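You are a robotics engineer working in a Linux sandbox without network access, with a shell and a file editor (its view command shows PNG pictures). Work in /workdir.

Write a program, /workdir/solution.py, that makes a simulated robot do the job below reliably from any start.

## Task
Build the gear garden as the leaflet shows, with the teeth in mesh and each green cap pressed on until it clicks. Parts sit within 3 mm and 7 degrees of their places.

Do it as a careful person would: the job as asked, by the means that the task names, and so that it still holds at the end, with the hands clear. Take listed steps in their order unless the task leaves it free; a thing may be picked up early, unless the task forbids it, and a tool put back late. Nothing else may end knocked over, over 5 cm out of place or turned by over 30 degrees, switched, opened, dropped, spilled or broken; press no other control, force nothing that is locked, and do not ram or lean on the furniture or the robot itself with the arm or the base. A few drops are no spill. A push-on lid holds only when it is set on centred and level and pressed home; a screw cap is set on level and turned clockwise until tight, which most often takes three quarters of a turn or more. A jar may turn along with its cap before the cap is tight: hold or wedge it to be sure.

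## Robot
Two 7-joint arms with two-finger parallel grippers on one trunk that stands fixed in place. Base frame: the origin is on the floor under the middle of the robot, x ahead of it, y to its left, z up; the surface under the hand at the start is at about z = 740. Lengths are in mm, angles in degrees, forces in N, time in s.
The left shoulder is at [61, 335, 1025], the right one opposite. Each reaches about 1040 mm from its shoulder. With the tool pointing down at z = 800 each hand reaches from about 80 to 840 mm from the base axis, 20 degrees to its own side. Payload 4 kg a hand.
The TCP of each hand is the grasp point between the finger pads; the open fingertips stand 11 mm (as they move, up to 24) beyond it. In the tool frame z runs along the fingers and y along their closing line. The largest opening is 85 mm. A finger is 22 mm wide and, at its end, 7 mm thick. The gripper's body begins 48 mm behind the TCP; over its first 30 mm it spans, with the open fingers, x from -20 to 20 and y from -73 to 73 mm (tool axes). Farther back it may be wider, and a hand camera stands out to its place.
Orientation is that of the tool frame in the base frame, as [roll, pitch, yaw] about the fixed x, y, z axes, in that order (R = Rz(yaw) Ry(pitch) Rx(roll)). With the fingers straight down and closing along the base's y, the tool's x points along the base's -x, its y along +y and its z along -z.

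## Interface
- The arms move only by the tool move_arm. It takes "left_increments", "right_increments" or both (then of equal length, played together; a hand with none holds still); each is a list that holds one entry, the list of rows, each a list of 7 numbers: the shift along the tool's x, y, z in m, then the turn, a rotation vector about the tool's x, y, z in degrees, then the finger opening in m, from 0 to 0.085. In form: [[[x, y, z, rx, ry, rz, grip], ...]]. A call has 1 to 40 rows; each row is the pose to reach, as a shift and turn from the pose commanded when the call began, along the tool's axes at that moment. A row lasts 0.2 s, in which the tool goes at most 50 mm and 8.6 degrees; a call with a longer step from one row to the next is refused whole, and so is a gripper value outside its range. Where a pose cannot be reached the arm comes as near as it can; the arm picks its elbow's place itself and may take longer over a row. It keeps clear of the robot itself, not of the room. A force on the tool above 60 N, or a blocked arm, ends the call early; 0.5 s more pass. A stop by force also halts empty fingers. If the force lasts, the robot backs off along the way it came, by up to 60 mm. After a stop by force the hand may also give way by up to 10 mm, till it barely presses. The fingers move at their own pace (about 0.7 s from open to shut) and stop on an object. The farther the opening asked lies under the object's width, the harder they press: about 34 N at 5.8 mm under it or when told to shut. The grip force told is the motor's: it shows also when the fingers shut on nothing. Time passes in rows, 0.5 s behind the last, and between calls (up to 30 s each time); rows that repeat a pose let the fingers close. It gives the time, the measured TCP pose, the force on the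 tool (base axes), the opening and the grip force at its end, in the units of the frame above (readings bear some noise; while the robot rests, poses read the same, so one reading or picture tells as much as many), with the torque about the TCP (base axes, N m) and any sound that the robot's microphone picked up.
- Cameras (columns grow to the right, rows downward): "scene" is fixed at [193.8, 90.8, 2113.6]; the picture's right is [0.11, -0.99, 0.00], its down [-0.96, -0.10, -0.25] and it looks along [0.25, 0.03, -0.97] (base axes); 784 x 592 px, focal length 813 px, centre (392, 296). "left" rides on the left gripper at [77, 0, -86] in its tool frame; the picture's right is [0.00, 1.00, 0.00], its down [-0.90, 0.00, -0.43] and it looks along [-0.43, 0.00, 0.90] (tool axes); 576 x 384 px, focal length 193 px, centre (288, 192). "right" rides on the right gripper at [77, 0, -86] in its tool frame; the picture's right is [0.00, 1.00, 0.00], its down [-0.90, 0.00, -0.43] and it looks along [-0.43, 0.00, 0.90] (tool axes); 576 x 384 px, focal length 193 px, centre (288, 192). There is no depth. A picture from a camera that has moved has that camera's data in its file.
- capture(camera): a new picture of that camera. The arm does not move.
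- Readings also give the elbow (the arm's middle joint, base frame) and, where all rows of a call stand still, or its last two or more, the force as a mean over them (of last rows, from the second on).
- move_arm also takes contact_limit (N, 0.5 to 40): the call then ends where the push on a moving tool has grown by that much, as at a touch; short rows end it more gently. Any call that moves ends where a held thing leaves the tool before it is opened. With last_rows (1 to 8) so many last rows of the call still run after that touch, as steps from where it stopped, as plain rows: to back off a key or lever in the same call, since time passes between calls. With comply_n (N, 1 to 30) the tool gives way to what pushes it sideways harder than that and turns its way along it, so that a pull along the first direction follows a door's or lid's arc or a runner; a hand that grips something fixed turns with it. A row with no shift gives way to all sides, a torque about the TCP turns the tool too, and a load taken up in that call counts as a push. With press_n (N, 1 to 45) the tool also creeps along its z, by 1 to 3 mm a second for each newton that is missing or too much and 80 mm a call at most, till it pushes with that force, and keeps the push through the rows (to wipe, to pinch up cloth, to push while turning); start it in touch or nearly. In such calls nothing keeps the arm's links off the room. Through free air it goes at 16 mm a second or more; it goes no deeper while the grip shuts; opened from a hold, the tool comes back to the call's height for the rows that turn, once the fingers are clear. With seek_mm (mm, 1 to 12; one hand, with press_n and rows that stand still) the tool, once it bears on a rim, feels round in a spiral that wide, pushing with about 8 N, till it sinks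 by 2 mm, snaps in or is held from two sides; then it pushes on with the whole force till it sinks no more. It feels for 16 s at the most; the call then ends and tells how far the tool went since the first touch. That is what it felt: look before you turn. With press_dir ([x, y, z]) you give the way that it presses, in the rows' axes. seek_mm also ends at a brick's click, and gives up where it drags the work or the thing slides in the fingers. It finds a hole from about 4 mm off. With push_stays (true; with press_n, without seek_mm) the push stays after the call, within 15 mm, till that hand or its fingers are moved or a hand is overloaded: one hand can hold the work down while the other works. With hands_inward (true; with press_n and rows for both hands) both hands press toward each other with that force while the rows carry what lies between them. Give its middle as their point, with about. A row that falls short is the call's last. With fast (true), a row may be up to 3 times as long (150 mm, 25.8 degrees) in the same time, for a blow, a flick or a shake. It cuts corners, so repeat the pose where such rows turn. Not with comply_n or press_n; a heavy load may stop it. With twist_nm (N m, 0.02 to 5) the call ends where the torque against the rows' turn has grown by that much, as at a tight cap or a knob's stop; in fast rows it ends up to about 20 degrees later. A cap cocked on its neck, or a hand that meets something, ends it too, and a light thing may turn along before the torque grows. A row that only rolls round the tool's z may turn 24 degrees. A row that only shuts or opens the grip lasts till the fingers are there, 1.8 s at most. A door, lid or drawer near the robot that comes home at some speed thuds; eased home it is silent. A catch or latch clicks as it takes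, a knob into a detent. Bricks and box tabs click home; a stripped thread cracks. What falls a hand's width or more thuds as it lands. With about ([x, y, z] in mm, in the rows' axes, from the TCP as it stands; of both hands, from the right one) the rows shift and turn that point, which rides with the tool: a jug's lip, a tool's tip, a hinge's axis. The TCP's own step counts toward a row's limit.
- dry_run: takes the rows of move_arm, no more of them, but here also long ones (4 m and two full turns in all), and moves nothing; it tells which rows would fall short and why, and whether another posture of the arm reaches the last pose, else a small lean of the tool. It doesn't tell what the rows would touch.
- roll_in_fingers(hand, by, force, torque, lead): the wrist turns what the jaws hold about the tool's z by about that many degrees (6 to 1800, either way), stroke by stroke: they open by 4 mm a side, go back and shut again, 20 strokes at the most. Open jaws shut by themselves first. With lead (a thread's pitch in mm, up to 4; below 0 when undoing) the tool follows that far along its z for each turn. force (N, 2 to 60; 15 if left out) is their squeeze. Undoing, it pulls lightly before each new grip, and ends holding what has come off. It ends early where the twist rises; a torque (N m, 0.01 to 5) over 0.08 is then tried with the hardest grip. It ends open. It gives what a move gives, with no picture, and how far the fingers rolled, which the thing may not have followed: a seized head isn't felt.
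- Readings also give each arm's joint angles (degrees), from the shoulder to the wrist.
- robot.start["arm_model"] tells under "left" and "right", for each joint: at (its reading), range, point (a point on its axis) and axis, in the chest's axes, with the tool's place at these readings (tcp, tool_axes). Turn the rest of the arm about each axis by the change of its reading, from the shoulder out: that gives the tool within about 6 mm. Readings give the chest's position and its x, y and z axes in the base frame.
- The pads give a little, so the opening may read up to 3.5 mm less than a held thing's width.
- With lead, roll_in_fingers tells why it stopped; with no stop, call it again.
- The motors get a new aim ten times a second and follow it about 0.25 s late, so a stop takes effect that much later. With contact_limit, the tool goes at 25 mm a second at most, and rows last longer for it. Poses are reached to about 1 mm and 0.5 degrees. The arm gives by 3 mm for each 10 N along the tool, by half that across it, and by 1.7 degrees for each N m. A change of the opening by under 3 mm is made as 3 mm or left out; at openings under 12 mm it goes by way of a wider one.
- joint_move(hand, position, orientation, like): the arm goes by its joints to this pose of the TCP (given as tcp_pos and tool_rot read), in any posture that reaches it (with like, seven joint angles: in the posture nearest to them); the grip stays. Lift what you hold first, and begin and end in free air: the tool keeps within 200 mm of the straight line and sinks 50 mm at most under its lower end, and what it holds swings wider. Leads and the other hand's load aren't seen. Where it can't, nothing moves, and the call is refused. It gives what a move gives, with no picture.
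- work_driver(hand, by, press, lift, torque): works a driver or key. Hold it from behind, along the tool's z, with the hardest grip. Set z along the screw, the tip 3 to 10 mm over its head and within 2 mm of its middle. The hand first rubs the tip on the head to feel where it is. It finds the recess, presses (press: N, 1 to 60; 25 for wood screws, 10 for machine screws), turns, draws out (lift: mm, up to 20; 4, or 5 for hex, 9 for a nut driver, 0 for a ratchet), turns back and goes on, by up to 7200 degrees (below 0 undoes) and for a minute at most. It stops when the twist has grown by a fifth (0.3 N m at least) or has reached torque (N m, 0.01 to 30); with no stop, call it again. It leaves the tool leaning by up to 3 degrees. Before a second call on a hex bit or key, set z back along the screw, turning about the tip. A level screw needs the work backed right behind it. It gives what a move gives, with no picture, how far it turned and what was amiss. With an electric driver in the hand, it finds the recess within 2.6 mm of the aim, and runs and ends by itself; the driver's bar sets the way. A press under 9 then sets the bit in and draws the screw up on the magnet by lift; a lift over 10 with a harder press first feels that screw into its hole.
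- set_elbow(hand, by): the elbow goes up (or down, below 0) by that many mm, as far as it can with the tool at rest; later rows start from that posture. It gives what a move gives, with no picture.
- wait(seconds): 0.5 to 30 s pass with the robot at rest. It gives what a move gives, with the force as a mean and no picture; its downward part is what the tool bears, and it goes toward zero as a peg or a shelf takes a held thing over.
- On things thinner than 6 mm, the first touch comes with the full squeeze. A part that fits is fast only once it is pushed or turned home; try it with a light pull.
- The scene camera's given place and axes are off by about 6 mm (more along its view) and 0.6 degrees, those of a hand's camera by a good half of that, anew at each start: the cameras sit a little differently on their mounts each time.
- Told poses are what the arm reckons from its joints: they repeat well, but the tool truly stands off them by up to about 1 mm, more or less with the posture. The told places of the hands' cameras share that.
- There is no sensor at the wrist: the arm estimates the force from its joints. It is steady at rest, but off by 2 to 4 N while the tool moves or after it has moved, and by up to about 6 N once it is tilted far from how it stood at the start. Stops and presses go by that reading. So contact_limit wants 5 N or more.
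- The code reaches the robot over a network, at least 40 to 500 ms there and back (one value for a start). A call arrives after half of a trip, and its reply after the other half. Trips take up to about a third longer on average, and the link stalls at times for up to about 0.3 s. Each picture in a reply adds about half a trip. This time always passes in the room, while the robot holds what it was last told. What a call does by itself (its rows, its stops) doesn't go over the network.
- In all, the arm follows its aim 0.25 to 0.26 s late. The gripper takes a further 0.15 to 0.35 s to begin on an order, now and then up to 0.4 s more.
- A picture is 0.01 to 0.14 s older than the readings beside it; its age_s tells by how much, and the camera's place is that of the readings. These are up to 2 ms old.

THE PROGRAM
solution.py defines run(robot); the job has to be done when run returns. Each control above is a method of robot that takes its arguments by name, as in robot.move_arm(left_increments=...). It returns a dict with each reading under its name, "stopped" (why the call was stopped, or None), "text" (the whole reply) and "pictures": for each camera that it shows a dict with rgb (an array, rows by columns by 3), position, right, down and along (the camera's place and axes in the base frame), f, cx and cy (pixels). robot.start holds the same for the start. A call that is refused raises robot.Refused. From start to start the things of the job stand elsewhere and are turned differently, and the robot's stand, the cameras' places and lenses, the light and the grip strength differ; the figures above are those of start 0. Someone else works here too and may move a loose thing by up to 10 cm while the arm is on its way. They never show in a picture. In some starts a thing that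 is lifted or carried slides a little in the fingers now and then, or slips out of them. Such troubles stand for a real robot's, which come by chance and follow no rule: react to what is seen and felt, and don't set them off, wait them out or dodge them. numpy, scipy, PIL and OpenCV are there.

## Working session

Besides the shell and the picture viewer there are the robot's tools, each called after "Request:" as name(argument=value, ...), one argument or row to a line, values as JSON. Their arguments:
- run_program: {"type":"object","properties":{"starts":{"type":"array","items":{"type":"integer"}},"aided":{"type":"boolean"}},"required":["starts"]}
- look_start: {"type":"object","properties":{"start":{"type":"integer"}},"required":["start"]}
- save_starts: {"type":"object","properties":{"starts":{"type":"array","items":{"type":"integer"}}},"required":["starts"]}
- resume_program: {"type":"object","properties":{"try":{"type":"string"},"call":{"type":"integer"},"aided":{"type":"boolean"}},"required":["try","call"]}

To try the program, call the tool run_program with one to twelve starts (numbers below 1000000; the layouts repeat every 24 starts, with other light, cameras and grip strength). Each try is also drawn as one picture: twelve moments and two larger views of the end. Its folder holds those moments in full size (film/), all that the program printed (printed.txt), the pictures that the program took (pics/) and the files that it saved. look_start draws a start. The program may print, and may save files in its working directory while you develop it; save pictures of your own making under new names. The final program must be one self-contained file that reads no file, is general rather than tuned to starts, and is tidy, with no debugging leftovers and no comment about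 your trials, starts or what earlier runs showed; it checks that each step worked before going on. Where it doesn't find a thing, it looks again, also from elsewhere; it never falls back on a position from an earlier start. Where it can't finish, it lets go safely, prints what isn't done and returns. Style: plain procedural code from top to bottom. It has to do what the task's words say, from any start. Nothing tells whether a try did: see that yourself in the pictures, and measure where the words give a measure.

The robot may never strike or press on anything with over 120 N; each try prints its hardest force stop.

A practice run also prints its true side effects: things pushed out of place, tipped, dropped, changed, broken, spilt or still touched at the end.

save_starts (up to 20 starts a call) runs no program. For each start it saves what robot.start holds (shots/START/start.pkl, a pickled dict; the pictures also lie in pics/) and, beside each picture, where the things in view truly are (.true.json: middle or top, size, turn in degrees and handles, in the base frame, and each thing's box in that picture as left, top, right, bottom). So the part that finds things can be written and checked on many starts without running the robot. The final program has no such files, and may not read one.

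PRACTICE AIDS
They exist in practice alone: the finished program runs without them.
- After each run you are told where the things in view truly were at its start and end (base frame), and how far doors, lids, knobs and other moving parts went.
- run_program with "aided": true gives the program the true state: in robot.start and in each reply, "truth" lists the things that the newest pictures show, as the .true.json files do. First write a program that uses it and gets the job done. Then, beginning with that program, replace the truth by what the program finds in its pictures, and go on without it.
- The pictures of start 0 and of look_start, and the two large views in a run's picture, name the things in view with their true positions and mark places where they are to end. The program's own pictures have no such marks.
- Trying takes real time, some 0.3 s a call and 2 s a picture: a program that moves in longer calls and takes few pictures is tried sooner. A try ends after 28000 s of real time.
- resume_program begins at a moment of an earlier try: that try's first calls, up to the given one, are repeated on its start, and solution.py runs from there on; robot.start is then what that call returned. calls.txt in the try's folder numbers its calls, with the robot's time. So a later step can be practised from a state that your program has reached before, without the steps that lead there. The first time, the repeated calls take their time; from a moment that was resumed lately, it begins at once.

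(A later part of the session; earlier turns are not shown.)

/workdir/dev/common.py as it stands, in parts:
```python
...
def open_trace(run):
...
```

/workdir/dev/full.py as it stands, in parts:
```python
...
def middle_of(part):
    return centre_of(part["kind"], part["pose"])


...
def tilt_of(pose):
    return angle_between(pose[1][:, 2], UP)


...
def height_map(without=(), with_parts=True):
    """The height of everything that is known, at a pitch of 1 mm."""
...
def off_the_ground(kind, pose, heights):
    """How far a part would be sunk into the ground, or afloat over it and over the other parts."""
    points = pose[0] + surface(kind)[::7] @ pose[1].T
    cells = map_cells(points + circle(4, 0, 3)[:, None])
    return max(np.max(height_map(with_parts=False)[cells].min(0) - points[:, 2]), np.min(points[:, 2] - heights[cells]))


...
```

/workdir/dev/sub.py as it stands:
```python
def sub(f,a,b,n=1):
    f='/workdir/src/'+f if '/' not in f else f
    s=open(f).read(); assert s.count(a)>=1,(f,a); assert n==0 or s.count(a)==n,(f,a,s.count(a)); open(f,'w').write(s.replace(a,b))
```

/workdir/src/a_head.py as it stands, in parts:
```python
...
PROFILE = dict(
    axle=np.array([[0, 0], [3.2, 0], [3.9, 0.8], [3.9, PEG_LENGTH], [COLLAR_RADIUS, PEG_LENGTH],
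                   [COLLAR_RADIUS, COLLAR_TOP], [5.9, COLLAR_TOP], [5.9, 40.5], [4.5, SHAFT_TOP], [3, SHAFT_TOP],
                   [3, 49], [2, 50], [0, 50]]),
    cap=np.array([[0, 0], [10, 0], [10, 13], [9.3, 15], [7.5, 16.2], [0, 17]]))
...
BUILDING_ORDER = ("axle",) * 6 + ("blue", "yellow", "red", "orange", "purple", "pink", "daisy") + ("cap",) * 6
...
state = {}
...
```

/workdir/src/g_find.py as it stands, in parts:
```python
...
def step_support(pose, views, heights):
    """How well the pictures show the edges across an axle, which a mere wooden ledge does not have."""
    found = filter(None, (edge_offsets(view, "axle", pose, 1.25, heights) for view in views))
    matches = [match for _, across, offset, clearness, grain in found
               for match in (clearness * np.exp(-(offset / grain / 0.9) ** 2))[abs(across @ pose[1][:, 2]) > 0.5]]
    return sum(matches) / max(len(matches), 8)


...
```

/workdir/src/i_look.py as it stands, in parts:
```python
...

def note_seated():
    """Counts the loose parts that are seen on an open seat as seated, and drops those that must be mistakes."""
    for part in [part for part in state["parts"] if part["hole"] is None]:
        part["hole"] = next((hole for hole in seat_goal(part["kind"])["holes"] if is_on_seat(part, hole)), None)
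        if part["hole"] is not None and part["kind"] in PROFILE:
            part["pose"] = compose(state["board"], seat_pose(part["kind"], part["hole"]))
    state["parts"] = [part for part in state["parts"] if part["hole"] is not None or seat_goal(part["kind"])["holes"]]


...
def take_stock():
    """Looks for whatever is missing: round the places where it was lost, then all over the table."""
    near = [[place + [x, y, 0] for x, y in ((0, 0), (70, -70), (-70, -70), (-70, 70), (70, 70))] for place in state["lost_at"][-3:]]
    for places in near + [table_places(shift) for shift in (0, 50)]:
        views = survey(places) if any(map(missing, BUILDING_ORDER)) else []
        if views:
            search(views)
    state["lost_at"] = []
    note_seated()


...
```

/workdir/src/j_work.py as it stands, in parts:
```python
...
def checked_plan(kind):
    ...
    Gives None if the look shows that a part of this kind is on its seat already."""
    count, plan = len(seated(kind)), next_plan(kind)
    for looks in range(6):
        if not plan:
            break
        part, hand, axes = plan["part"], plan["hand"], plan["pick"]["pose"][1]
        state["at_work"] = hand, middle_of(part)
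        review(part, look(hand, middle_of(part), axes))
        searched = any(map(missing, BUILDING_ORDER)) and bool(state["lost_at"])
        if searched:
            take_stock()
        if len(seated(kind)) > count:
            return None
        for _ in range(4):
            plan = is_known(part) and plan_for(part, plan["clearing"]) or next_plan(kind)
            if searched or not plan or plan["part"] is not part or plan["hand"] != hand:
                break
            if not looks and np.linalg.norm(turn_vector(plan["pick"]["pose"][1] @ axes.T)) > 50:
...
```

```bash
cd /workdir && cat src/g_find.py
```

```text
# ---------------------------------------------------------------- finding things

def tint_of(colours):
    logs = np.log(np.asarray(colours, np.float32) + 8)
    return logs[..., :2] - logs[..., 1:]


def painted(view, kind):
    """Which pixels are nearer to this paint than to any other; the daisy and the mat differ in brightness only."""
    if "paints" not in view:
        tint = tint_of(cv2.GaussianBlur(smooth(view), (0, 0), 0.8))
        names = [name for name in PAINT if name != "daisy"]
        view["paints"] = names, np.argmin([np.square(tint - tint_of(PAINT[name])).sum(-1) for name in names], 0).astype(np.uint8)
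    names, nearest = view["paints"]
    if kind not in ("daisy", "mat"):
        return nearest == names.index(kind)
    bright = smooth(view).min(-1)
    if kind == "mat":
        return (nearest == names.index("mat")) & (bright < 150)
    darkest = cv2.erode(cv2.blur(bright, (9, 9)), np.ones((51, 51)))
    return (nearest == names.index("mat")) & (bright > np.minimum(2.2 * darkest + 20, 160))


def share_seen_as(views, kind, points):
    """For each point, the share of the nearby views that show this paint there; -1 where none shows the point."""
    votes, count = np.zeros(points.shape[:-1]), np.zeros(points.shape[:-1])
    for view in views:
        near = np.linalg.norm((points - view["at"])[..., :2], axis=-1) < view["at"][2] - state["table"] + 10
        weight = in_sight(view, points[near])
        votes[near] += weight * sample(painted(view, kind).astype(np.float32), project(view, points[near]))
        count[near] += weight
    return np.where(count > 0, votes / np.maximum(count, 1), -1)


def patches(mask, points, closing, opening):
    """The corners of a rectangle round each patch of the mask that is wider than the opening (in cells)."""
    mask = cv2.morphologyEx(mask.astype(np.uint8), cv2.MORPH_CLOSE, np.ones((closing, closing)))
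    labels, count = ndimage.label(cv2.morphologyEx(mask, cv2.MORPH_OPEN, np.ones((opening, opening))))
    cells = sorted((points[labels == label][:, :2].astype(np.float32) for label in range(1, count + 1)), key=len)
    return [cv2.boxPoints(cv2.minAreaRect(patch)).astype(float) for patch in cells[::-1]]


def side_lengths(corners):
    return np.linalg.norm(corners - np.roll(corners, 1, 0), axis=1)


def best_box(gain, row, column):
    """The rows and the columns of the rectangle round a cell that takes in the most gain."""
    box = [slice(row - 40, row + 40), slice(column - 70, column + 70)]
    for axis in (0, 1, 0, 1):
        box[axis], middle = slice(None), (row, column)[axis]
        total = np.cumsum(gain[tuple(box)].sum(1 - axis))
        box[axis] = slice(total[:middle].argmin() + 1, middle + total[middle:].argmax() + 1)
    return tuple(box)


def find_blocks(views):
    """Finds the big things that the hands have to keep off: the mat, the board, the rack and the leaflet."""
    table, board = state["table"], state["board"]
    corners = np.array([[1, 1, 0], [1, -1, 0], [-1, -1, 0], [-1, 1, 0]]) * [*BOARD_SIZE, 0] / 2
    blocks = [((board[0] + corners @ board[1].T)[:, :2], board[0][2])]
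    cells = grid_points((-350, -600), (420, 600), -BOARD_HEIGHT, 2.0)
    points = board[0] + cells @ board[1].T
    beside_board = np.any(np.abs(cells[..., :2]) > np.array(BOARD_SIZE) / 2 + 6, -1)
    paper = (share_seen_as(views, "daisy", points) > 0.55) & (cells[..., 0] > BOARD_SIZE[0] / 2 + 20)
    dark = share_seen_as(views, "mat", points)
    mat = best_box(np.where(beside_board & ~paper & (dark >= 0), np.sign(dark - 0.5), 0), 350 // 2, 600 // 2)
    blocks.append((points[mat][[0, 0, -1, -1], [0, -1, -1, 0], :2], table + MAT_HEIGHT))
    wood = share_seen_as(views, "axle", points + RACK_HEIGHT * UP) * beside_board
    racks = patches(wood[mat][2:-2, 2:-2] > 0.9, points[mat][2:-2, 2:-2], 1, 7)
    blocks += [(corners, table + MAT_HEIGHT + RACK_HEIGHT) for corners in racks if side_lengths(corners).min() > 50]
    for corners in patches(paper & (share_seen_as(views, "axle", points) < 0.5), points, 3, 3):
        if side_lengths(corners).max() > 200:
            behind = cv2.convexHull(np.concatenate([corners, corners + [200, 0]]).astype(np.float32))[:, 0]
            blocks += [(behind + [height * np.tan(np.radians(LEAFLET_LEAN)), 0], table + MAT_HEIGHT + height + 20)
                       for height in np.arange(0, LEAFLET_HEIGHT, 20)]
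    for side in (-1, 1):
        unseen = np.array([[-600, 0], [600, 0], [600, 600], [-600, 600]]) + [0, WORK_AREA_HALF_WIDTH]
        blocks.append((board[0][:2] + unseen * [1, side], table + 60))
    state["blocks"] = blocks


def slopes_of(view, kind):
    """The direction of the sharp edge at each pixel, as long as the edge is clear (up to one)."""
    if ("slopes", kind) not in view:
        image = paint_image(view, kind)
        image = cv2.GaussianBlur(image, (0, 0), 0.7) - (kind in PROFILE) * cv2.GaussianBlur(image, (0, 0), 3.5)
        slopes = np.stack([cv2.Sobel(image, -1, 1, 0), cv2.Sobel(image, -1, 0, 1)], -1) / 8
        if kind in PROFILE:
            strongest = np.square(slopes).sum(-1).argmax(-1)
            slopes = 1.6 * np.take_along_axis(slopes, strongest[..., None, None], 2)[:, :, 0]
        slopes /= smooth(view).max(-1, keepdims=True) + 30
        view["slopes", kind] = slopes / (np.linalg.norm(slopes, axis=-1, keepdims=True) + 0.025)
    return view["slopes", kind]


def hint_image(view, kind):
    """How much each pixel's surroundings look like a part of this kind: its paint or, for wood, its corners."""
    grain = (view["at"][2] - state["table"]) / view["f"]
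    size = 4.2 if kind in PROFILE else 11.0
    hint = cv2.GaussianBlur(painted(view, kind).astype(np.float32), (0, 0), size / grain)
    if kind in ("axle", "daisy"):
        x, y = np.moveaxis(slopes_of(view, kind), -1, 0) * (hint > 0.25)
        xx, xy, yy = (cv2.GaussianBlur(v, (0, 0), 1.6 * size / grain) for v in (x * x, x * y, y * y))
        hint = 4.5 * ((xx + yy) / 2 - np.hypot((xx - yy) / 2, xy))
    return hint


def seeds(views, kind, low, high):
    """Places where the pictures agree on a hint of such a part, the likeliest first."""
    points = grid_points(low, high, 0, 3.0) + UP * (state["table"] + np.array([10.0, 22.0, 38.0]))[:, None, None, None]
    total, count = np.zeros(points.shape[:-1]), np.zeros(points.shape[:-1])
    for view in views:
        near = np.linalg.norm((points - view["at"])[..., :2], axis=-1) < view["at"][2] - state["table"]
        weight = in_sight(view, points[near]) / np.linalg.norm(points[near] - view["at"], axis=-1) ** 2
        total[near] += weight * np.log(sample(hint_image(view, kind), project(view, points[near])) + 0.03)
        count[near] += weight
    hint = np.where(count > 0, np.exp(total / np.maximum(count, 1e-12)), 0).max(0)
    peaks = (hint > 0.3) & (hint == ndimage.maximum_filter(hint, 7))
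    return points[1][peaks][np.argsort(-hint[peaks])]


@cache
def resting_ways(kind):
    """Axes that a loose part may have, each with the height of its middle over the point that it rests on."""
    if kind in PROFILE:
        tilts, step = ((65, 82, 100, 117), 8) if kind == "axle" else ((90,), 15)
        ways = [np.eye(3)] + [turn([180, 0, 0])] * (kind == "cap")
        ways += [turn(UP * yaw) @ turn([0, tilt, 0]) for tilt in tilts for yaw in range(0, 360, step)]
    else:
        leans = [np.zeros(3)] + [tilt * level(yaw) for tilt in (15, 30) for yaw in range(0, 360, 45)]
        ways = [turn(lean) @ turn(UP * 360 * phase / 5 / TEETH[kind]) for lean in leans for phase in range(5)]
    return [(axes, -np.min((surface(kind) - UP * HEIGHT[kind] / 2) @ axes[2])) for axes in ways]


def likely_poses(kind, place, views, ground, taken):
    """Tries all ways of resting at all spots near the place, and gives the best few poses."""
    spots = grid_points(place[:2] - 18, place[:2] + 18.1, 0, 1.6 if kind in PROFILE else 2.0).reshape(-1, 3)
    levels = np.unique(ground[map_cells(grid_points(place[:2] - 36, place[:2] + 37, 0, 4.0))])
    trials, centres_at = [], {}
    for axes, rest in resting_ways(kind):
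        lifts = [0.0] if axes[2, 2] < 0.99 or kind == "cap" else [0.0, -PEG_LENGTH] if kind == "axle" else [0.0, 6.0, 12.0]
        heights = tuple(round(z + rest + lift) for z in levels for lift in lifts if -1 < z + lift - state["table"] < 60)
        if heights not in centres_at:
            centres = (spots + UP * np.array(heights)[:, None, None]).reshape(-1, 3)
            for view in views if kind in PROFILE else ():
                paint = cv2.dilate(painted(view, kind).astype(np.uint8), np.ones((3, 3) if kind == "axle" else (11, 11)))
                centres = centres[(sample(paint, project(view, centres)) > 0) | ~in_sight(view, centres)] if len(centres) else centres
            for other in taken:
                centres = centres[np.linalg.norm(centres - other, axis=1) > 11]
            centres_at[heights] = centres, [np.rint(project(view, centres)).astype(np.int32) for view in views]
        centres, centre_pixels = centres_at[heights]
        if len(centres) == 0:
            continue
        middle = centres.mean(0)
        total, count = np.zeros(len(centres)), 0
        for view, shifts in zip(views, centre_pixels):
            points, across = (values[::2] for values in outline(kind, pose_about(kind, middle, axes), view["at"]))
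            shown = in_sight(view, points)
            pixels = project(view, points[shown])
            normals = unit(project(view, points[shown] + across[shown]) - pixels) @ [-1, 1j]
            slopes = slopes_of(view, kind).view(np.complex64)
            stride = [1, slopes.shape[1]]
            cells = (shifts @ stride)[:, None] + np.rint(pixels - project(view, middle)).astype(int) @ stride
            match = (slopes.take(cells, mode="clip") * normals.astype(np.complex64)).real
            total += np.square(match if kind in PROFILE else np.maximum(match, 0)).sum(1)
            count += len(pixels)
        trials.append((total.max() / (count + 10), pose_about(kind, centres[total.argmax()], axes)))
    chosen = []
    for _, pose in sorted(trials, key=lambda trial: -trial[0]):
        if len(chosen) < 6 and all(angle_between(pose[1][:, 2], other[1][:, 2]) > 20 or
                                   np.linalg.norm(pose[0] - other[0]) > 8 for other in chosen):
            chosen.append(pose)
    return chosen


def best_views(views, place, count=4):
    """The nearest views of a place, if possible all from one hand."""
    ring = place + circle(20, 0, 16)
    ranked = sorted(((np.linalg.norm(view["at"] - place) * (3 - 2 * in_sight(view, ring).mean()), i)
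                     for i, view in enumerate(views) if in_sight(view, ring).mean() > 0.5))
    ranked = sorted((far + 70 * (views[i]["hand"] != views[ranked[0][1]]["hand"]), i) for far, i in ranked)
    return [views[i] for _, i in ranked[:count]]


def knob_forward(pose, views):
    """The red gear's pose, turned by whole teeth so that the knob stands on its x axis."""
    turns = [pose[1] @ turn(UP * 360 * i / TEETH["red"]) for i in range(TEETH["red"])]
    knobs = np.array([pose[0] + np.array([[KNOB_AT, 0, z] for z in np.arange(GEAR_BODY + 4, KNOB_TOP, 3.0)]) @ axes.T
                      for axes in turns])
    votes = sum((sample(painted(view, "axle").astype(np.float32), project(view, knobs)) - 0.5) * in_sight(view, knobs)
                for view in views)
    return pose[0], turns[votes.sum(1).argmax()]


def paint_share(kind, pose, views, heights):
    """How much of what should be the part's paint has that colour in the pictures."""
    points = np.array([[0.0, 0.0, z] for z in np.arange(4.0, HEIGHT[kind] - 2, 3.0)])
    if kind not in PROFILE:
        points = rim_corners(kind)[:-1:3] * [0.62, 0.62, 1]
    points = pose[0] + points @ pose[1].T
    votes = [sample(painted(view, kind).astype(np.float32), project(view, points))[
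        in_sight(view, points) & in_the_open(points, view["at"], heights)] for view in views]
    votes = np.concatenate(votes)
    return float(votes.mean()) if len(votes) else 0.0


def step_support(pose, views, heights):
    """How well the pictures show the edges across an axle, which a mere wooden ledge does not have."""
    found = filter(None, (edge_offsets(view, "axle", pose, 1.25, heights) for view in views))
    matches = [match for _, across, offset, clearness, grain in found
               for match in (clearness * np.exp(-(offset / grain / 0.9) ** 2))[abs(across @ pose[1][:, 2]) > 0.5]]
    return sum(matches) / max(len(matches), 8)


def off_the_ground(kind, pose, heights):
    """How far a part would be sunk into the ground, or afloat over it and over the other parts."""
    points = pose[0] + surface(kind)[::7] @ pose[1].T
    cells = map_cells(points + circle(4, 0, 3)[:, None])
    return max(np.max(height_map(with_parts=False)[cells].min(0) - points[:, 2]), np.min(points[:, 2] - heights[cells]))


def credit(kind, pose, support, views, heights):
    """The support of a fit, lowered if the paint is wrong, or if a lying axle shows no steps or could not rest so."""
    if kind == "axle" and tilt_of(pose) > 30:
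        support = min(support, 1.3 * step_support(pose, views, heights))
        support /= 1 + (max(off_the_ground(kind, pose, heights) - 1.5, 0) / 4) ** 2
    return support * min(1.0, 0.4 + paint_share(kind, pose, views, heights))


def socket_votes(pose, views):
    """Above zero if the pictures show a cap's dark socket in the end that is taken for its foot, below zero if not."""
    votes = []
    for view, (level_of_end, sign) in product(views, ((0.0, 1), (HEIGHT["cap"], -1))):
        middle, ring = (pose[0] + circle(radius, level_of_end, 1.5) @ pose[1].T for radius in (1.2, 6.5))
        if sign * unit(middle[0] - view["at"]) @ pose[1][:, 2] > 0.4 and in_sight(view, ring).all():
            inner, outer = (sample(smooth(view), project(view, points))[:, 1] for points in (middle, ring))
            votes.append(sign if inner.min() < 0.62 * np.percentile(outer, 30) else -sign)
    return sum(votes) / max(len(votes), 1)


def settle(kind, pose, views, heights):
    """Fits a pose freely, then stands it exactly on end or lays it level if that is how it seems to rest."""
    pose, support = fit_pose(kind, pose, views, heights)
    for tilt in (0, 90, 180) if kind == "cap" else (0,):
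        if abs(tilt_of(pose) - tilt) < dict(axle=5, cap=20).get(kind, 3):
            axis = turn(UP * heading(pose[1][:, 2])) @ turn([0, tilt, 0]) @ UP
            axes = turn(swing(pose[1][:, 2], axis)) @ pose[1]
            pose, support = fit_pose(kind, pose_about(kind, centre_of(kind, pose), axes), views, heights,
                                     (1.5, 1.25), (3, 3, 3, 1e-3, 1e-3, 10))
    return pose, support


def refine(kind, pose, views, heights):
    """The best fit near a pose, with the red gear's knob and a cap's socket the right way round."""
    slides = (0, -4, 4) if kind == "axle" and tilt_of(pose) > 30 else (0,)
    pose, support = max((settle(kind, (pose[0] + slide * pose[1][:, 2], pose[1]), views, heights) for slide in slides),
                        key=lambda fit: fit[1])
    if kind == "cap":
        flipped = settle(kind, pose_about(kind, centre_of(kind, pose), pose[1] @ turn([180, 0, 0])), views, heights)
        return max((pose, support), flipped, key=lambda fit: fit[1] + 0.2 * socket_votes(fit[0], views))
    return knob_forward(pose, views) if kind == "red" else pose, support


def part_near(kind, place, views, ground, heights, taken):
    """The best fit of such a part near a place, with its support."""
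    views = best_views(views, place)
    fits = [refine(kind, pose, views, heights) for pose in likely_poses(kind, place, views[:3], ground, taken)] if views else []
    best = (0.0, None)
    for pose, support in fits:
        points = pose[0] + surface(kind)[::7] @ pose[1].T
        sunk = np.mean(points[:, 2] < heights[map_cells(points)] - 4)
        if sunk < 0.3 and all(np.linalg.norm(centre_of(kind, pose) - other) > 9 for other in taken):
            shown = max(in_sight(view, points).mean() for view in views)
            support = credit(kind, pose, support, views, heights) * min(1.0, shown / 0.9)
            best = max(best, (support, pose), key=lambda fit: fit[0])
    return best
```

```bash
cd /workdir && cat src/e_shapes.py src/f_fit.py; grep -h "PLAN daisy" -A7 runs/030_*/log.txt | cut -c1-200
```

```text
# ---------------------------------------------------------------- shapes

def circle(radius, z, pitch):
    angles = np.linspace(0, 2 * np.pi, max(6, int(2 * np.pi * radius / pitch)), endpoint=False)
    return np.c_[radius * np.cos(angles), radius * np.sin(angles), np.full(len(angles), float(z))]


def spread(corners, pitch):
    """Evenly spaced points along a line through the corners, with the line's direction at each."""
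    steps = np.diff(corners, axis=0)
    run = np.r_[0, np.cumsum(np.linalg.norm(steps, axis=1))]
    count = max(1, round(run[-1] / pitch))
    at = (np.arange(count) + 0.5) * run[-1] / count
    index = np.searchsorted(run, at) - 1
    return corners[index] + unit(steps)[index] * (at - run[index])[:, None], unit(steps)[index]


@cache
def rim_corners(kind):
    """The closed, anticlockwise outline of a gear's or the daisy's top face."""
    count = TEETH[kind]
    if kind == "daisy":
        angles = np.radians(np.linspace(-74, 74, 9))
        tooth = np.c_[PETAL_AT + PETAL_RADIUS * np.cos(angles), PETAL_RADIUS * np.sin(angles), np.full(9, HEIGHT[kind])]
    else:
        radius, half = MODULE * count / 2 + TOOTH_FLANK[:, 0], TOOTH_FLANK[:, 1]
        flank = np.c_[np.sqrt(radius ** 2 - half ** 2), half, np.full(len(half), GEAR_BODY)]
        root = (radius[0] + 0.3) * level(180 / count) + GEAR_BODY * UP
        tooth = np.concatenate([flank * [1, -1, 1], flank[::-1], [root]])
    corners = np.concatenate([tooth @ turn(UP * 360 * i / count).T for i in range(count)])
    return np.concatenate([corners, corners[:1]])


@cache
def flat_edges(kind):
    """Points along the painted faces' edges, with the direction of each edge; the paint lies to its left."""
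    bore = circle(BORE_RADIUS, HEIGHT[kind], 2.0)
    points, along = spread(rim_corners(kind), 2.4)
    return np.concatenate([points, bore]), np.concatenate([along, unit(np.cross(bore, UP))])


@cache
def turned_edges(kind):
    """The places where a turned part can show an outline: along its sides and round its rims."""
    profile = PROFILE[kind]
    steps = np.diff(profile, axis=0)
    normals = unit(steps[:, ::-1] * [1, -1])
    sides, rims = [], []
    for i in range(len(steps)):
        if steps[i, 1] > 1.2:
            sides += [(*point, *normals[i]) for point in spread(profile[i:i + 2], 2.0)[0]]
        if i and steps[i - 1, 0] * steps[i, 1] > steps[i - 1, 1] * steps[i, 0]:
            for point in circle(*profile[i], 1.6):
                outward = unit(point * [1, 1, 0])
                rims.append([point, np.cross(UP, outward)] + [outward * n[0] + UP * n[1] for n in normals[i - 1:i + 1]])
    return np.array(sides), np.array(rims)


def inside_part(kind, points):
    radius, z = np.hypot(points[..., 0], points[..., 1]), points[..., 2]
    if kind in PROFILE:
        profile = PROFILE[kind]
        return radius < np.interp(z, profile[:, 1] + 1e-4 * np.arange(len(profile)), profile[:, 0]) - 0.05
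    inside = (radius < HUB_RADIUS + 0.8) & (z > GEAR_BODY) & (z < HEIGHT[kind])
    if kind == "red":
        inside |= (np.hypot(points[..., 0] - KNOB_AT, points[..., 1]) < KNOB_RADIUS + 0.8) & (z < KNOB_TOP)
    return inside


def outline(kind, pose, eye):
    """Points on a part's outline as seen from the eye, with the outward direction across the outline."""
    eye = (eye - pose[0]) @ pose[1]
    if kind in PROFILE:
        sides, rims = turned_edges(kind)
        facing = np.sum(rims[:, 2:] * (eye - rims[:, :1]), -1)
        rims = rims[facing[:, 0] * facing[:, 1] < 0]
        across = unit(np.cross(rims[:, 1], eye - rims[:, 0]))
        across *= np.sign(np.sum(across * (rims[:, 2] + rims[:, 3]), 1))[:, None]
        cosine = (sides[:, 0] + sides[:, 3] / sides[:, 2] * (sides[:, 1] - eye[2])) / (np.hypot(*eye[:2]) + 1e-6)
        sides, angle = np.tile(sides[abs(cosine) < 1], (2, 1)), np.arccos(cosine[abs(cosine) < 1])
        angle = np.arctan2(eye[1], eye[0]) + np.r_[angle, -angle]
        outward = np.c_[np.cos(angle), np.sin(angle), 0 * angle]
        points = np.concatenate([rims[:, 0], outward * sides[:, :1] + UP * sides[:, 1:2]])
        across = np.concatenate([across, outward * sides[:, 2:3] + UP * sides[:, 3:]])
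        reach = np.arange(-45.0, 46.0, 2.0) * (kind == "axle")
    else:
        points, along = flat_edges(kind)
        across = unit(np.cross(along, eye - points))
        reach = np.arange(1.0, 38.0, 3.0)
    rays = (points + 0.6 * across)[:, None] + unit(eye - points)[:, None] * reach[:, None]
    shown = ~inside_part(kind, rays).any(1)
    return pose[0] + points[shown] @ pose[1].T, across[shown] @ pose[1].T


@cache
def surface(kind):
    """Points all over a part."""
    if kind in PROFILE:
        return np.concatenate([circle(r, z, 0.9) for r, z in spread(PROFILE[kind], 0.9)[0]])
    rim = spread(rim_corners(kind), 0.9)[0]
    points = [rim * [share, share, 1] for share in np.arange(1.0, 0.3, -0.03)] + [rim * [1, 1, 0], rim * [1, 1, 0.5]]
    points += [circle(r, HEIGHT[kind], 0.9) for r in np.arange(HUB_RADIUS, BORE_RADIUS, -0.8)]
    points += [circle(HUB_RADIUS, z, 0.9) for z in np.arange(GEAR_BODY, HEIGHT[kind], 2.0)]
    if kind == "red":
        points += [circle(r, z, 0.9) + [KNOB_AT, 0, 0] for r in (1, 2.2, 3.4, KNOB_RADIUS)
                   for z in np.arange(KNOB_TOP, GEAR_BODY, -2.0)]
    return np.concatenate(points)


def radius_of(kind):
    return np.linalg.norm(surface(kind)[:, :2], axis=1).max()


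def centre_of(kind, pose):
    return pose[0] + pose[1][:, 2] * HEIGHT[kind] / 2


def middle_of(part):
    return centre_of(part["kind"], part["pose"])


def points_on(part, every=1):
    return part["pose"][0] + surface(part["kind"])[::every] @ part["pose"][1].T


def pose_about(kind, centre, axes):
    return centre - axes[:, 2] * HEIGHT[kind] / 2, axes


def tilt_of(pose):
    return angle_between(pose[1][:, 2], UP)


# ---------------------------------------------------------------- what stands on the table

def map_cells(points):
    cells = np.rint(points[..., :2] - MAP_CORNER).astype(int)
    return np.clip(cells[..., 0], 0, MAP_SIZE[0] - 1), np.clip(cells[..., 1], 0, MAP_SIZE[1] - 1)


def height_map(without=(), with_parts=True):
    """The height of everything that is known, at a pitch of 1 mm."""
    heights = np.full(MAP_SIZE, state["table"], np.float32)
    for corners, top in sorted(state["blocks"], key=lambda block: block[1]):
        cv2.fillConvexPoly(heights, np.rint(corners[:, 1::-1] - MAP_CORNER[::-1]).astype(np.int32), float(top))
    for part in state["parts"] if with_parts else ():
        if not any(part is other for other in without):
            points = points_on(part)
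            np.maximum.at(heights, map_cells(points), points[:, 2].astype(np.float32))
    return heights


def in_the_open(points, eye, heights):
    """Which points have nothing that is known between them and the eye."""
    rays = points[:, None] + unit(eye - points)[:, None] * np.arange(1.5, 80.0, 2.5)[:, None]
    return np.all(rays[..., 2] > heights[map_cells(rays)] - 1.5, 1)


# ---------------------------------------------------------------- fitting a shape to pictures

def paint_image(view, kind):
    """The picture as an image in which this kind of part stands out; for turned parts it keeps three channels."""
    if kind not in view:
        paint = np.array(PAINT[kind], float)
        tint = unit(paint - paint.mean())
        if kind in PROFILE:
            weights = (np.eye(3) + (2.5 if kind == "cap" else 1.0) * np.outer(tint, tint)) / 1.5
        else:
            weights = np.array([0.5, 0, 0.5]) if kind == "daisy" else 1.5 * tint
        view[kind] = smooth(view) @ weights.astype(np.float32)
    return view[kind]


def edge_offsets(view, kind, pose, search, heights):
    """For each visible outline point: where it is, the way across, how far off the picture's edge lies, how clear."""
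    points, across = outline(kind, pose, view["at"])
    grain = np.linalg.norm(pose[0] - view["at"]) / view["f"]
    shown = in_sight(view, points + 1.2 * grain * across)
    if heights is not None:
        shown &= in_the_open(points + 0.8 * across, view["at"], heights)
    points, across = points[shown], across[shown]
    if len(points) < 8:
        return None
    steps = np.arange(-search - 1.0, search + 1.01, 0.25)
    along = np.cross(across, unit(view["at"] - points))
    lines = points[:, None] + across[:, None] * (grain * steps)[:, None]
    image = paint_image(view, kind)
    left, right = (sample(image, project(view, lines + side * grain * along[:, None])) for side in (-0.6, 0.6))
    profile = (left + right) / 2
    slope, skew = profile[:, :-6] - profile[:, 6:], 1.25 * (left - right)[:, 3:-3]
    if kind in PROFILE:
        slope, skew = np.linalg.norm(slope, axis=-1), np.linalg.norm(skew, axis=-1)
    light = sample(smooth(view), project(view, points)).max(-1, keepdims=True) + 30
    contrast = np.maximum(slope - 1.2 * abs(skew), 0) / light
    clearness = contrast / (contrast + 0.04)
    is_peak = (slope[:, 1:-1] >= slope[:, :-2]) & (slope[:, 1:-1] > slope[:, 2:])
    merit = is_peak * (clearness * contrast ** 0.25)[:, 1:-1] * np.exp(-(steps[4:-4] / search) ** 2)
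    rows, best = np.arange(len(points)), merit.argmax(1) + 1
    before, at, after = (slope[rows, best + i] for i in (-1, 0, 1))
    offset = steps[best + 3] + 0.125 * np.clip((after - before) / np.maximum(2 * at - before - after, 1e-6), -1, 1)
    return points, across, offset * grain, clearness[rows, best] * (merit.max(1) > 0), grain


def fit_pose(kind, pose, views, heights, searches=(3.0, 2.0, 1.5, 1.25), leeway=(8, 8, 8, 15, 15, 15), frame=None):
    """Moves a part's outline onto the edges in the pictures. Gives the pose and how well the pictures bear it out.

    The leeway tells how far it may shift along and turn about the frame's axes."""
    frame = np.eye(3) if frame is None else frame
    stiffness = np.diag(1 / np.square(leeway))
    moved, support = np.zeros(6), 0.0
    for search in searches:
        found = [edge_offsets(view, kind, pose, search, heights) for view in views]
        found = [edges for edges in found if edges is not None]
        if not found:
            return pose, 0.0
        points, across, offset, clearness = (np.concatenate([edges[i] for edges in found]) for i in range(4))
        grain = np.concatenate([np.full(len(edges[0]), edges[4]) for edges in found])
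        centre = centre_of(kind, pose)
        slopes = np.c_[across @ frame, np.radians(np.cross(points - centre, across) @ frame)]
        step = np.zeros(6)
        for width in (0.7, 0.45, 0.3):
            error = (offset - slopes @ step) / grain
            weight = clearness / (1 + (error / (width * search)) ** 2) ** 2 / grain ** 2
            step = np.linalg.solve(slopes.T * weight @ slopes + stiffness, slopes.T * weight @ offset - stiffness @ moved)
        moved += step
        pose = pose_about(kind, centre + frame @ step[:3], turn(frame @ step[3:]) @ pose[1])
        support = float(np.mean(clearness * np.exp(-((offset - slopes @ step) / grain / 0.9) ** 2)))
    return pose, support


  648  671 PLAN daisy right cost 8.4 pick [758.6 -95.6 785.4] lean 10^ side 23 open 50.8 | place [604.5 190.1 815.4] lean 10^ side 42 2  w 40.8
  657  678    grip 37.5 -> 40.8 21.0
  661  683    in hand #136 40.8 daisy [566.3 155.4 834.9] t0 h20 err [-0.7  0.4  0.9] t0 yaw -0.0 | moved [ 0.2 -0.   0.1] [-0.  -0.2  0.1] 
  661  683    seat 2 offset [-0.2 -0.7 -0. ]
  667  689    lower short -0.2 xy [ 0.1 -0. ] F [-0.7 -0.1 -2. ]
  672  696    refit #139 True 0.83 daisy [607.5 192.  795.3] t0 h20 err [-0.5  0.   0.3] t0 yaw 0.0
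  672  696 find_parts 2 views, to #139 missing {}
  680  702    refit #141 True 0.80 cap [451.7 -13.  750. ] t90 h176
--
  674  694 PLAN daisy right cost 8.7 pick [758.9 -96.  788.2] lean 15^ side 23 open 50.8 | place [606.3 188.7 818.1] lean 15^ side 73 2  w 40.8
  683  700    grip 37.5 -> 40.8 17.6
  688  705    in hand #157 40.8 daisy [590.6 139.5 832.1] t1 h50 err [-0.4  0.5  1.1] t0 yaw 0.4 | moved [ 0.2  0.  -0.1] [ 0.  -0.6 -0.3] 
  688  705    seat 2 offset [ 0.6 -0.2 -0. ]
  693  713    lower short -0.0 xy [0.3 0.2] F [ 0.6 -0.2  3.4]
  699  719    refit #160 True 0.65 daisy [607.8 193.  795.8] t0 h50 err [-0.2  0.   0.8] t0 yaw 0.2
  699  719 find_parts 2 views, to #160 missing {}
  709  731    refit #162 True 0.65 cap [ 472.7 -210.9  749.3] t90 h-84
--
  839  793 PLAN daisy left cost 8.0 pick [759.9   7.2 787.8] lean 15^ side -22 open 50.8 | place [606.6 296.5 817.1] lean 15^ side -62 2  w 40.8
  851  800    grip 37.5 -> 40.9 17.8
  857  806    in hand #131 40.9 daisy [591.9 325.3 833.1] t0 h-40 err [-0.1  1.3  0.1] t0 yaw 0.3 | moved [-0.4 -0.  -0.2] [-0.   0.3 -0.2] 
  857  806    seat 2 offset [ 0.3  0.6 -0. ]
  864  813    lower short 0.1 xy [0.3 0.3] F [-2.   0.1  2.2]
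  872  822    refit #134 True 0.76 daisy [609.1 293.9 795. ] t0 h-40 err [0.1 0.9 0. ] t0 yaw -0.1
  872  822 find_parts 2 views, to #134 missing {}
  890  840    refit #136 True 0.75 cap [434.2 -59.2 749. ] t180 h23
--
  753  754 PLAN daisy right cost 8.8 pick [759.7 -95.6 786.9] lean 15^ side 23 open 50.8 | place [607.2 189.1 816.9] lean 15^ side 73 2  w 40.8
  764  761    grip 37.5 -> 40.8 17.8
  769  766    in hand #138 40.8 daisy [590.8 139.2 832.6] t1 h50 err [ 0.8  1.2 -0.4] t1 yaw 0.1 | moved [-0.2  0.1 -0.3] [ 0.  -0.2 -0. ] 
  769  766    seat 2 offset [ 0.1  0.8 -0. ]
  776  773    lower short -0.3 xy [ 0.1 -0.7] F [0.  1.3 0.9]
  784  779    refit #141 True 0.76 daisy [608.6 193.3 795. ] t0 h50 err [0.6 0.3 0. ] t0 yaw 0.0
  784  779 find_parts 2 views, to #141 missing {}
  791  786    refit #143 True 0.66 cap [ 516.5 -188.3  757.8] t0 h135
--
  821  726 PLAN daisy right cost 8.7 pick [758.9 -96.6 787.7] lean 15^ side 22 open 50.8 | place [607.7 187.7 817.1] lean 15^ side 82 2  w 40.8
  834  733    grip 37.5 -> 40.8 17.9
  839  739    in hand #126 40.8 daisy [597.1 157.6 832.1] t0 h50 err [0.1 0.6 0.1] t0 yaw 0.3 | moved [ 0.   0.1 -0.1] [ 0.   0.1 -0.4] 
  839  739    seat 2 offset [-0.3  0.2 -0. ]
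  847  747    lower short 0.2 xy [0. 0.] F [ 2.7 -0.1  1.8]
  857  755    refit #129 True 0.77 daisy [607.8 192.4 795.4] t0 h60 err [-0.2  0.4  0.4] t0 yaw -0.1
  857  755 find_parts 2 views, to #129 missing {}
  866  762    refit #131 True 0.56 cap [ 541.2 -207.3  748.7] t90 h55 err [ 0.2  2.7 -1.3] t90
--
  846  840 PLAN daisy right cost 4.1 pick [ 760.  -145.8  785.5] lean 10^ side 23 open 50.8 | place [607.7 139.3 816.1] lean 10^ side 83 2  w 40.8
  856  848    grip 37.5 -> 40.7 17.9
  861  854    in hand #160 40.7 daisy [600.7  87.3 834.4] t0 h60 err [-0.3  1.3  0.4] t1 yaw 0.0 | moved [-0.2  0.  -0. ] [0.  0.5 0.2] 
  861  854    seat 2 offset [ 0.4  0.4 -0. ]
  868  862    lower short -0.3 xy [ 0.4 -0.1] F [-0.6 -0.7 -0.1]
  875  869    refit #163 True 0.83 daisy [608.5 143.8 796.2] t0 h60 err [-0.5  0.8  1.2] t0 yaw -0.1
  875  869 find_parts 2 views, to #163 missing {}
  885  881    refit #165 True 0.63 cap [ 632.1 -256.   751. ] t90 h-86
```

```bash
cd /workdir/dev && cat common.py | head -60; cat t47.py; cat sub.py
```

```text
import sys,pickle,types,glob,json,time,os
_src=''.join(open(f).read() for f in sorted(glob.glob('/workdir/src/*.py')))
open('/workdir/dev/full.py','w').write(_src)
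from full import *
np.set_printoptions(precision=2,suppress=True,linewidth=220)
def datasets():
    out={}
    for f in sorted(glob.glob('/workdir/runs/*/data.pkl')): out[int(f.split('start')[1].split('/')[0])]=f
    return out
def open_data(f):
    d=pickle.load(open(f,'rb')); begin(types.SimpleNamespace(start=d['start']))
    for k in ('over','cal','survey'): d[k]=[make_view(v['hand'],v['pic'],v['tool'],v['gap']) for v in d[k]]
    return d
def truth_of(s):
    T={}
    for c in ('scene','left','right'):
        for t in json.load(open(f'/workdir/shots/{s%24}/pics/000_{c}.true.json'))['things']: T[(t['name'],tuple(t['centre']))]=t
    return list(T.values())
def save(ims,cols,f='/workdir/dev/m.png'):
    ims=[np.clip(i,0,255).astype(np.uint8) for i in ims]
    H=max(i.shape[0] for i in ims);W=max(i.shape[1] for i in ims)
    ims=[cv2.copyMakeBorder(i if i.ndim==3 else np.dstack([i]*3),0,H-i.shape[0],0,W-i.shape[1],0) for i in ims]
    while len(ims)%cols: ims.append(ims[0]*0)
    cv2.imwrite(f,np.vstack([np.hstack(ims[i:i+cols]) for i in range(0,len(ims),cols)])[...,::-1])

def prepared(s):
    f=datasets()[s]; d=open_data(f); c=f.replace('data.pkl','cal.pkl')
    if os.path.exists(c):
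        for h,(m,b) in pickle.load(open(c,'rb')).items(): state[h].update(mount=m,board=b)
    else:
        b=find_board(d['over'][0],771.)
        for h in HANDS: calibrate(h,[v for v in d['cal']+d['survey'] if v['hand']==h],b)
        pickle.dump({h:(state[h]['mount'],state[h]['board']) for h in HANDS},open(c,'wb'))
    for k in ('over','cal','survey'):
        for v in d[k]: place_camera(v,state[v['hand']]['mount'])
    state['board']=state['left']['board']; state['table']=state['board'][0][2]-31
    return d


def kind_of(t): return {'wooden axle':'axle','axle cap':'cap','daisy disc':'daisy'}.get(t['name'],t['name'].split()[0])
def truth_pose(t):
    k=kind_of(t); R=turn(UP*t['yaw'])
    c=np.array(t['centre'],float)
    if k=='red': c[2]-=9
    return pose_about(k,c,R)
def crop(v,p,half=22,k=6,pose=None,kind=None,heights=None):
    d=unit(p-v['at']); u=unit(np.cross(d,UP+[.01,0,0])); w=np.cross(d,u); a=(np.arange(int(2*half*k))+.5)/k-half
    px=project(v,p+a[None,:,None]*u+a[:,None,None]*w).astype(np.float32)
    im=cv2.remap(v['rgb'],px[...,0],px[...,1],cv2.INTER_CUBIC)
    if pose is not None:
        e=edge_offsets(v,kind,pose,1.25,heights)
        if e is not None:
            for q,c in zip(e[0],e[3]):
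                r=q-v['at']; q=v['at']+r*np.dot(p-v['at'],d)/np.dot(r,d)-p
                cv2.circle(im,(int((q@u+half)*k),int((q@w+half)*k)),1,(0,255,255) if c>.4 else (255,0,255),-1)
    return im

def open_trace(run):
    f=glob.glob('/workdir/runs/%s*/trace.pkl'%run)[0]; d=pickle.load(open(f,'rb')); begin(types.SimpleNamespace(start=d['start']))
    for h in HANDS: state[h].update(d['arms'][h])
from t19 import *
def setup(run,n):
    V=open_trace(run); state['parts']=[dict(p) for p in V[n]['parts']]
    ground = height_map(with_parts=False); state["tall"] = widened(ground * (ground > state["table"] + TRAVEL_HEIGHT), 20)
    return V
if __name__=='__main__':
    V=setup('027_start48',162)
    print([(b[0].round().tolist(), round(b[1])) for b in state['blocks'][3:4]])
    part=loose('pink')[0]; room=room_without([part]); pose=part['pose']
    for c,p,g,w in grasps('pink'):
        b=best_pose('left','pink',[pose],grasp_spins('pink'),g,w,room)
        if b: print(c,p,b['cost'],b['pose'][0],camera_side(b['pose'][1]),bool(best_place('left','pink',seat_goal('pink'),compose(invert(pose),b['pose']),w,room)))
    c,p,g,w=[x for x in grasps('pink') if x[1]==0 and x[0]>=4][0]
    for S in grasp_spins('pink'):
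        P=compose((pose[0],pose[1]@S),g); print(P[0],round(camera_side(P[1])),np.round(posture('left',P)),pose_costs('left',(P[0][None],P[1][None]),70),crowding(P,21,27.4,room),is_clear(P))
    V=setup('027_start42',200); c=np.array([763,532,760.])
    vs=best_views(V[188:207],c); ims=[crop(v,c,half=50,k=3) for v in vs]; save(ims,4)
    ground=height_map(with_parts=False); H=height_map()
    print([(b[0].round().tolist(), round(b[1])) for b in state['blocks'][:5]])
    print(seeds(V[188:207],'purple',np.array([300,-300]),np.array([900,700]))[:3],ground[map_cells(c)])
    s,p=part_near('purple',c,V[188:207],ground,H,[]); print(s,p and (p[0],tilt_of(p)))
def sub(f,a,b,n=1):
    f='/workdir/src/'+f if '/' not in f else f
    s=open(f).read(); assert s.count(a)>=1,(f,a); assert n==0 or s.count(a)==n,(f,a,s.count(a)); open(f,'w').write(s.replace(a,b))
```

```bash
cd /workdir/dev && cat > t60.py <<'E'
from common import *
for f in sorted(glob.glob('/workdir/runs/0[23]*/trace.pkl')):
    run=f.split('/')[3]
    if run[:3] in('028','029') or run<'026': continue
    try: V=open_trace(run)
    except Exception as e: print(run,'x',e); continue
    out={}
    for v in V[1:]:
        state['parts']=v['parts']
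        for p in v['parts']:
            if p['kind']=='cap' and tilt_of(p['pose'])>30:
                key=tuple(np.round(middle_of(p)))
                if key not in out:
                    out[key]=(round(float(off_the_ground('cap',p['pose'],height_map(without=[p]))),1),round(p['support'],2))
    print(run,len(out),[(tuple(int(x) for x in k),v) for k,v in out.items() if v[0]>2.0])
E
timeout 500 python t60.py
```

```text
027_start29 5 []
027_start38 0 []
027_start42 1 []
027_start48 5 []
027_start57 12 [((521, 397, 771), (10.8, 0.58)), ((521, 396, 771), (10.6, 0.64)), ((520, 396, 770), (11.3, 0.66)), ((521, 396, 772), (9.8, 0.51)), ((521, 396, 770), (10.9, 0.65)), ((521, 132, 777), (4.5, 0.45)), ((519, 132, 776), (5.3, 0.42)), ((521, 397, 772), (9.4, 0.53))]
027_start67 5 []
030_start72 2 []
030_start77 7 [((472, -210, 748), (2.1, 0.63)), ((522, 50, 784), (2.7, 0.48)), ((516, 29, 759), (22.1, 0.52)), ((516, 28, 756), (25.4, 0.47)), ((516, 28, 755), (26.3, 0.5))]
030_start81 4 []
030_start86 1 []
030_start90 5 []
030_start91 7 []
```

```bash
cd /workdir/dev && python - <<'E'
from sub import sub
sub('g_find.py','''    """The support of a fit, lowered if the paint is wrong, or if a lying axle shows no steps or could not rest so."""
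    if kind == "axle" and tilt_of(pose) > 30:
        support = min(support, 1.3 * step_support(pose, views, heights))
        support /= 1''','''    """The support of a fit, lowered if the paint is wrong, if a lying axle shows no steps, or if it could not rest so."""
    if kind == "axle" and tilt_of(pose) > 30:
        support = min(support, 1.3 * step_support(pose, views, heights))
    if kind in PROFILE and tilt_of(pose) > 30:
        support /= 1''')
sub('i_look.py','''for place in state["lost_at"][-3:]]''','''for place in state["lost_at"][:-4:-1]]''')
sub('i_look.py','''    note_seated()


def hand_near''','''    note_seated()
    if not any(map(missing, BUILDING_ORDER)):
        state["lost_at"] = []


def hand_near''')
sub('j_work.py','''        searched = any(map(missing, BUILDING_ORDER)) and bool(state["lost_at"])
''','''        searched = bool(state["lost_at"])
''')
E
cd /workdir && ./mk.sh dev/trace.py; grep -n "lost_at" src/*.py
```

```text
src/b_motion.py:24:    state.update(robot=robot, reply=robot.start, parts=[], lost_at=[], blocks=[], busy="left", heard="",
src/i_look.py:152:    state["lost_at"].append(middle_of(part))
src/i_look.py:241:        state["lost_at"] = []
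src/i_look.py:298:    near = [[place + [x, y, 0] for x, y in ((0, 0), (70, -70), (-70, -70), (-70, 70), (70, 70))] for place in state["lost_at"][:-4:-1]]
src/i_look.py:303:    state["lost_at"] = []
src/j_work.py:70:        searched = bool(state["lost_at"])
src/j_work.py:282:    if state["lost_at"]:
```

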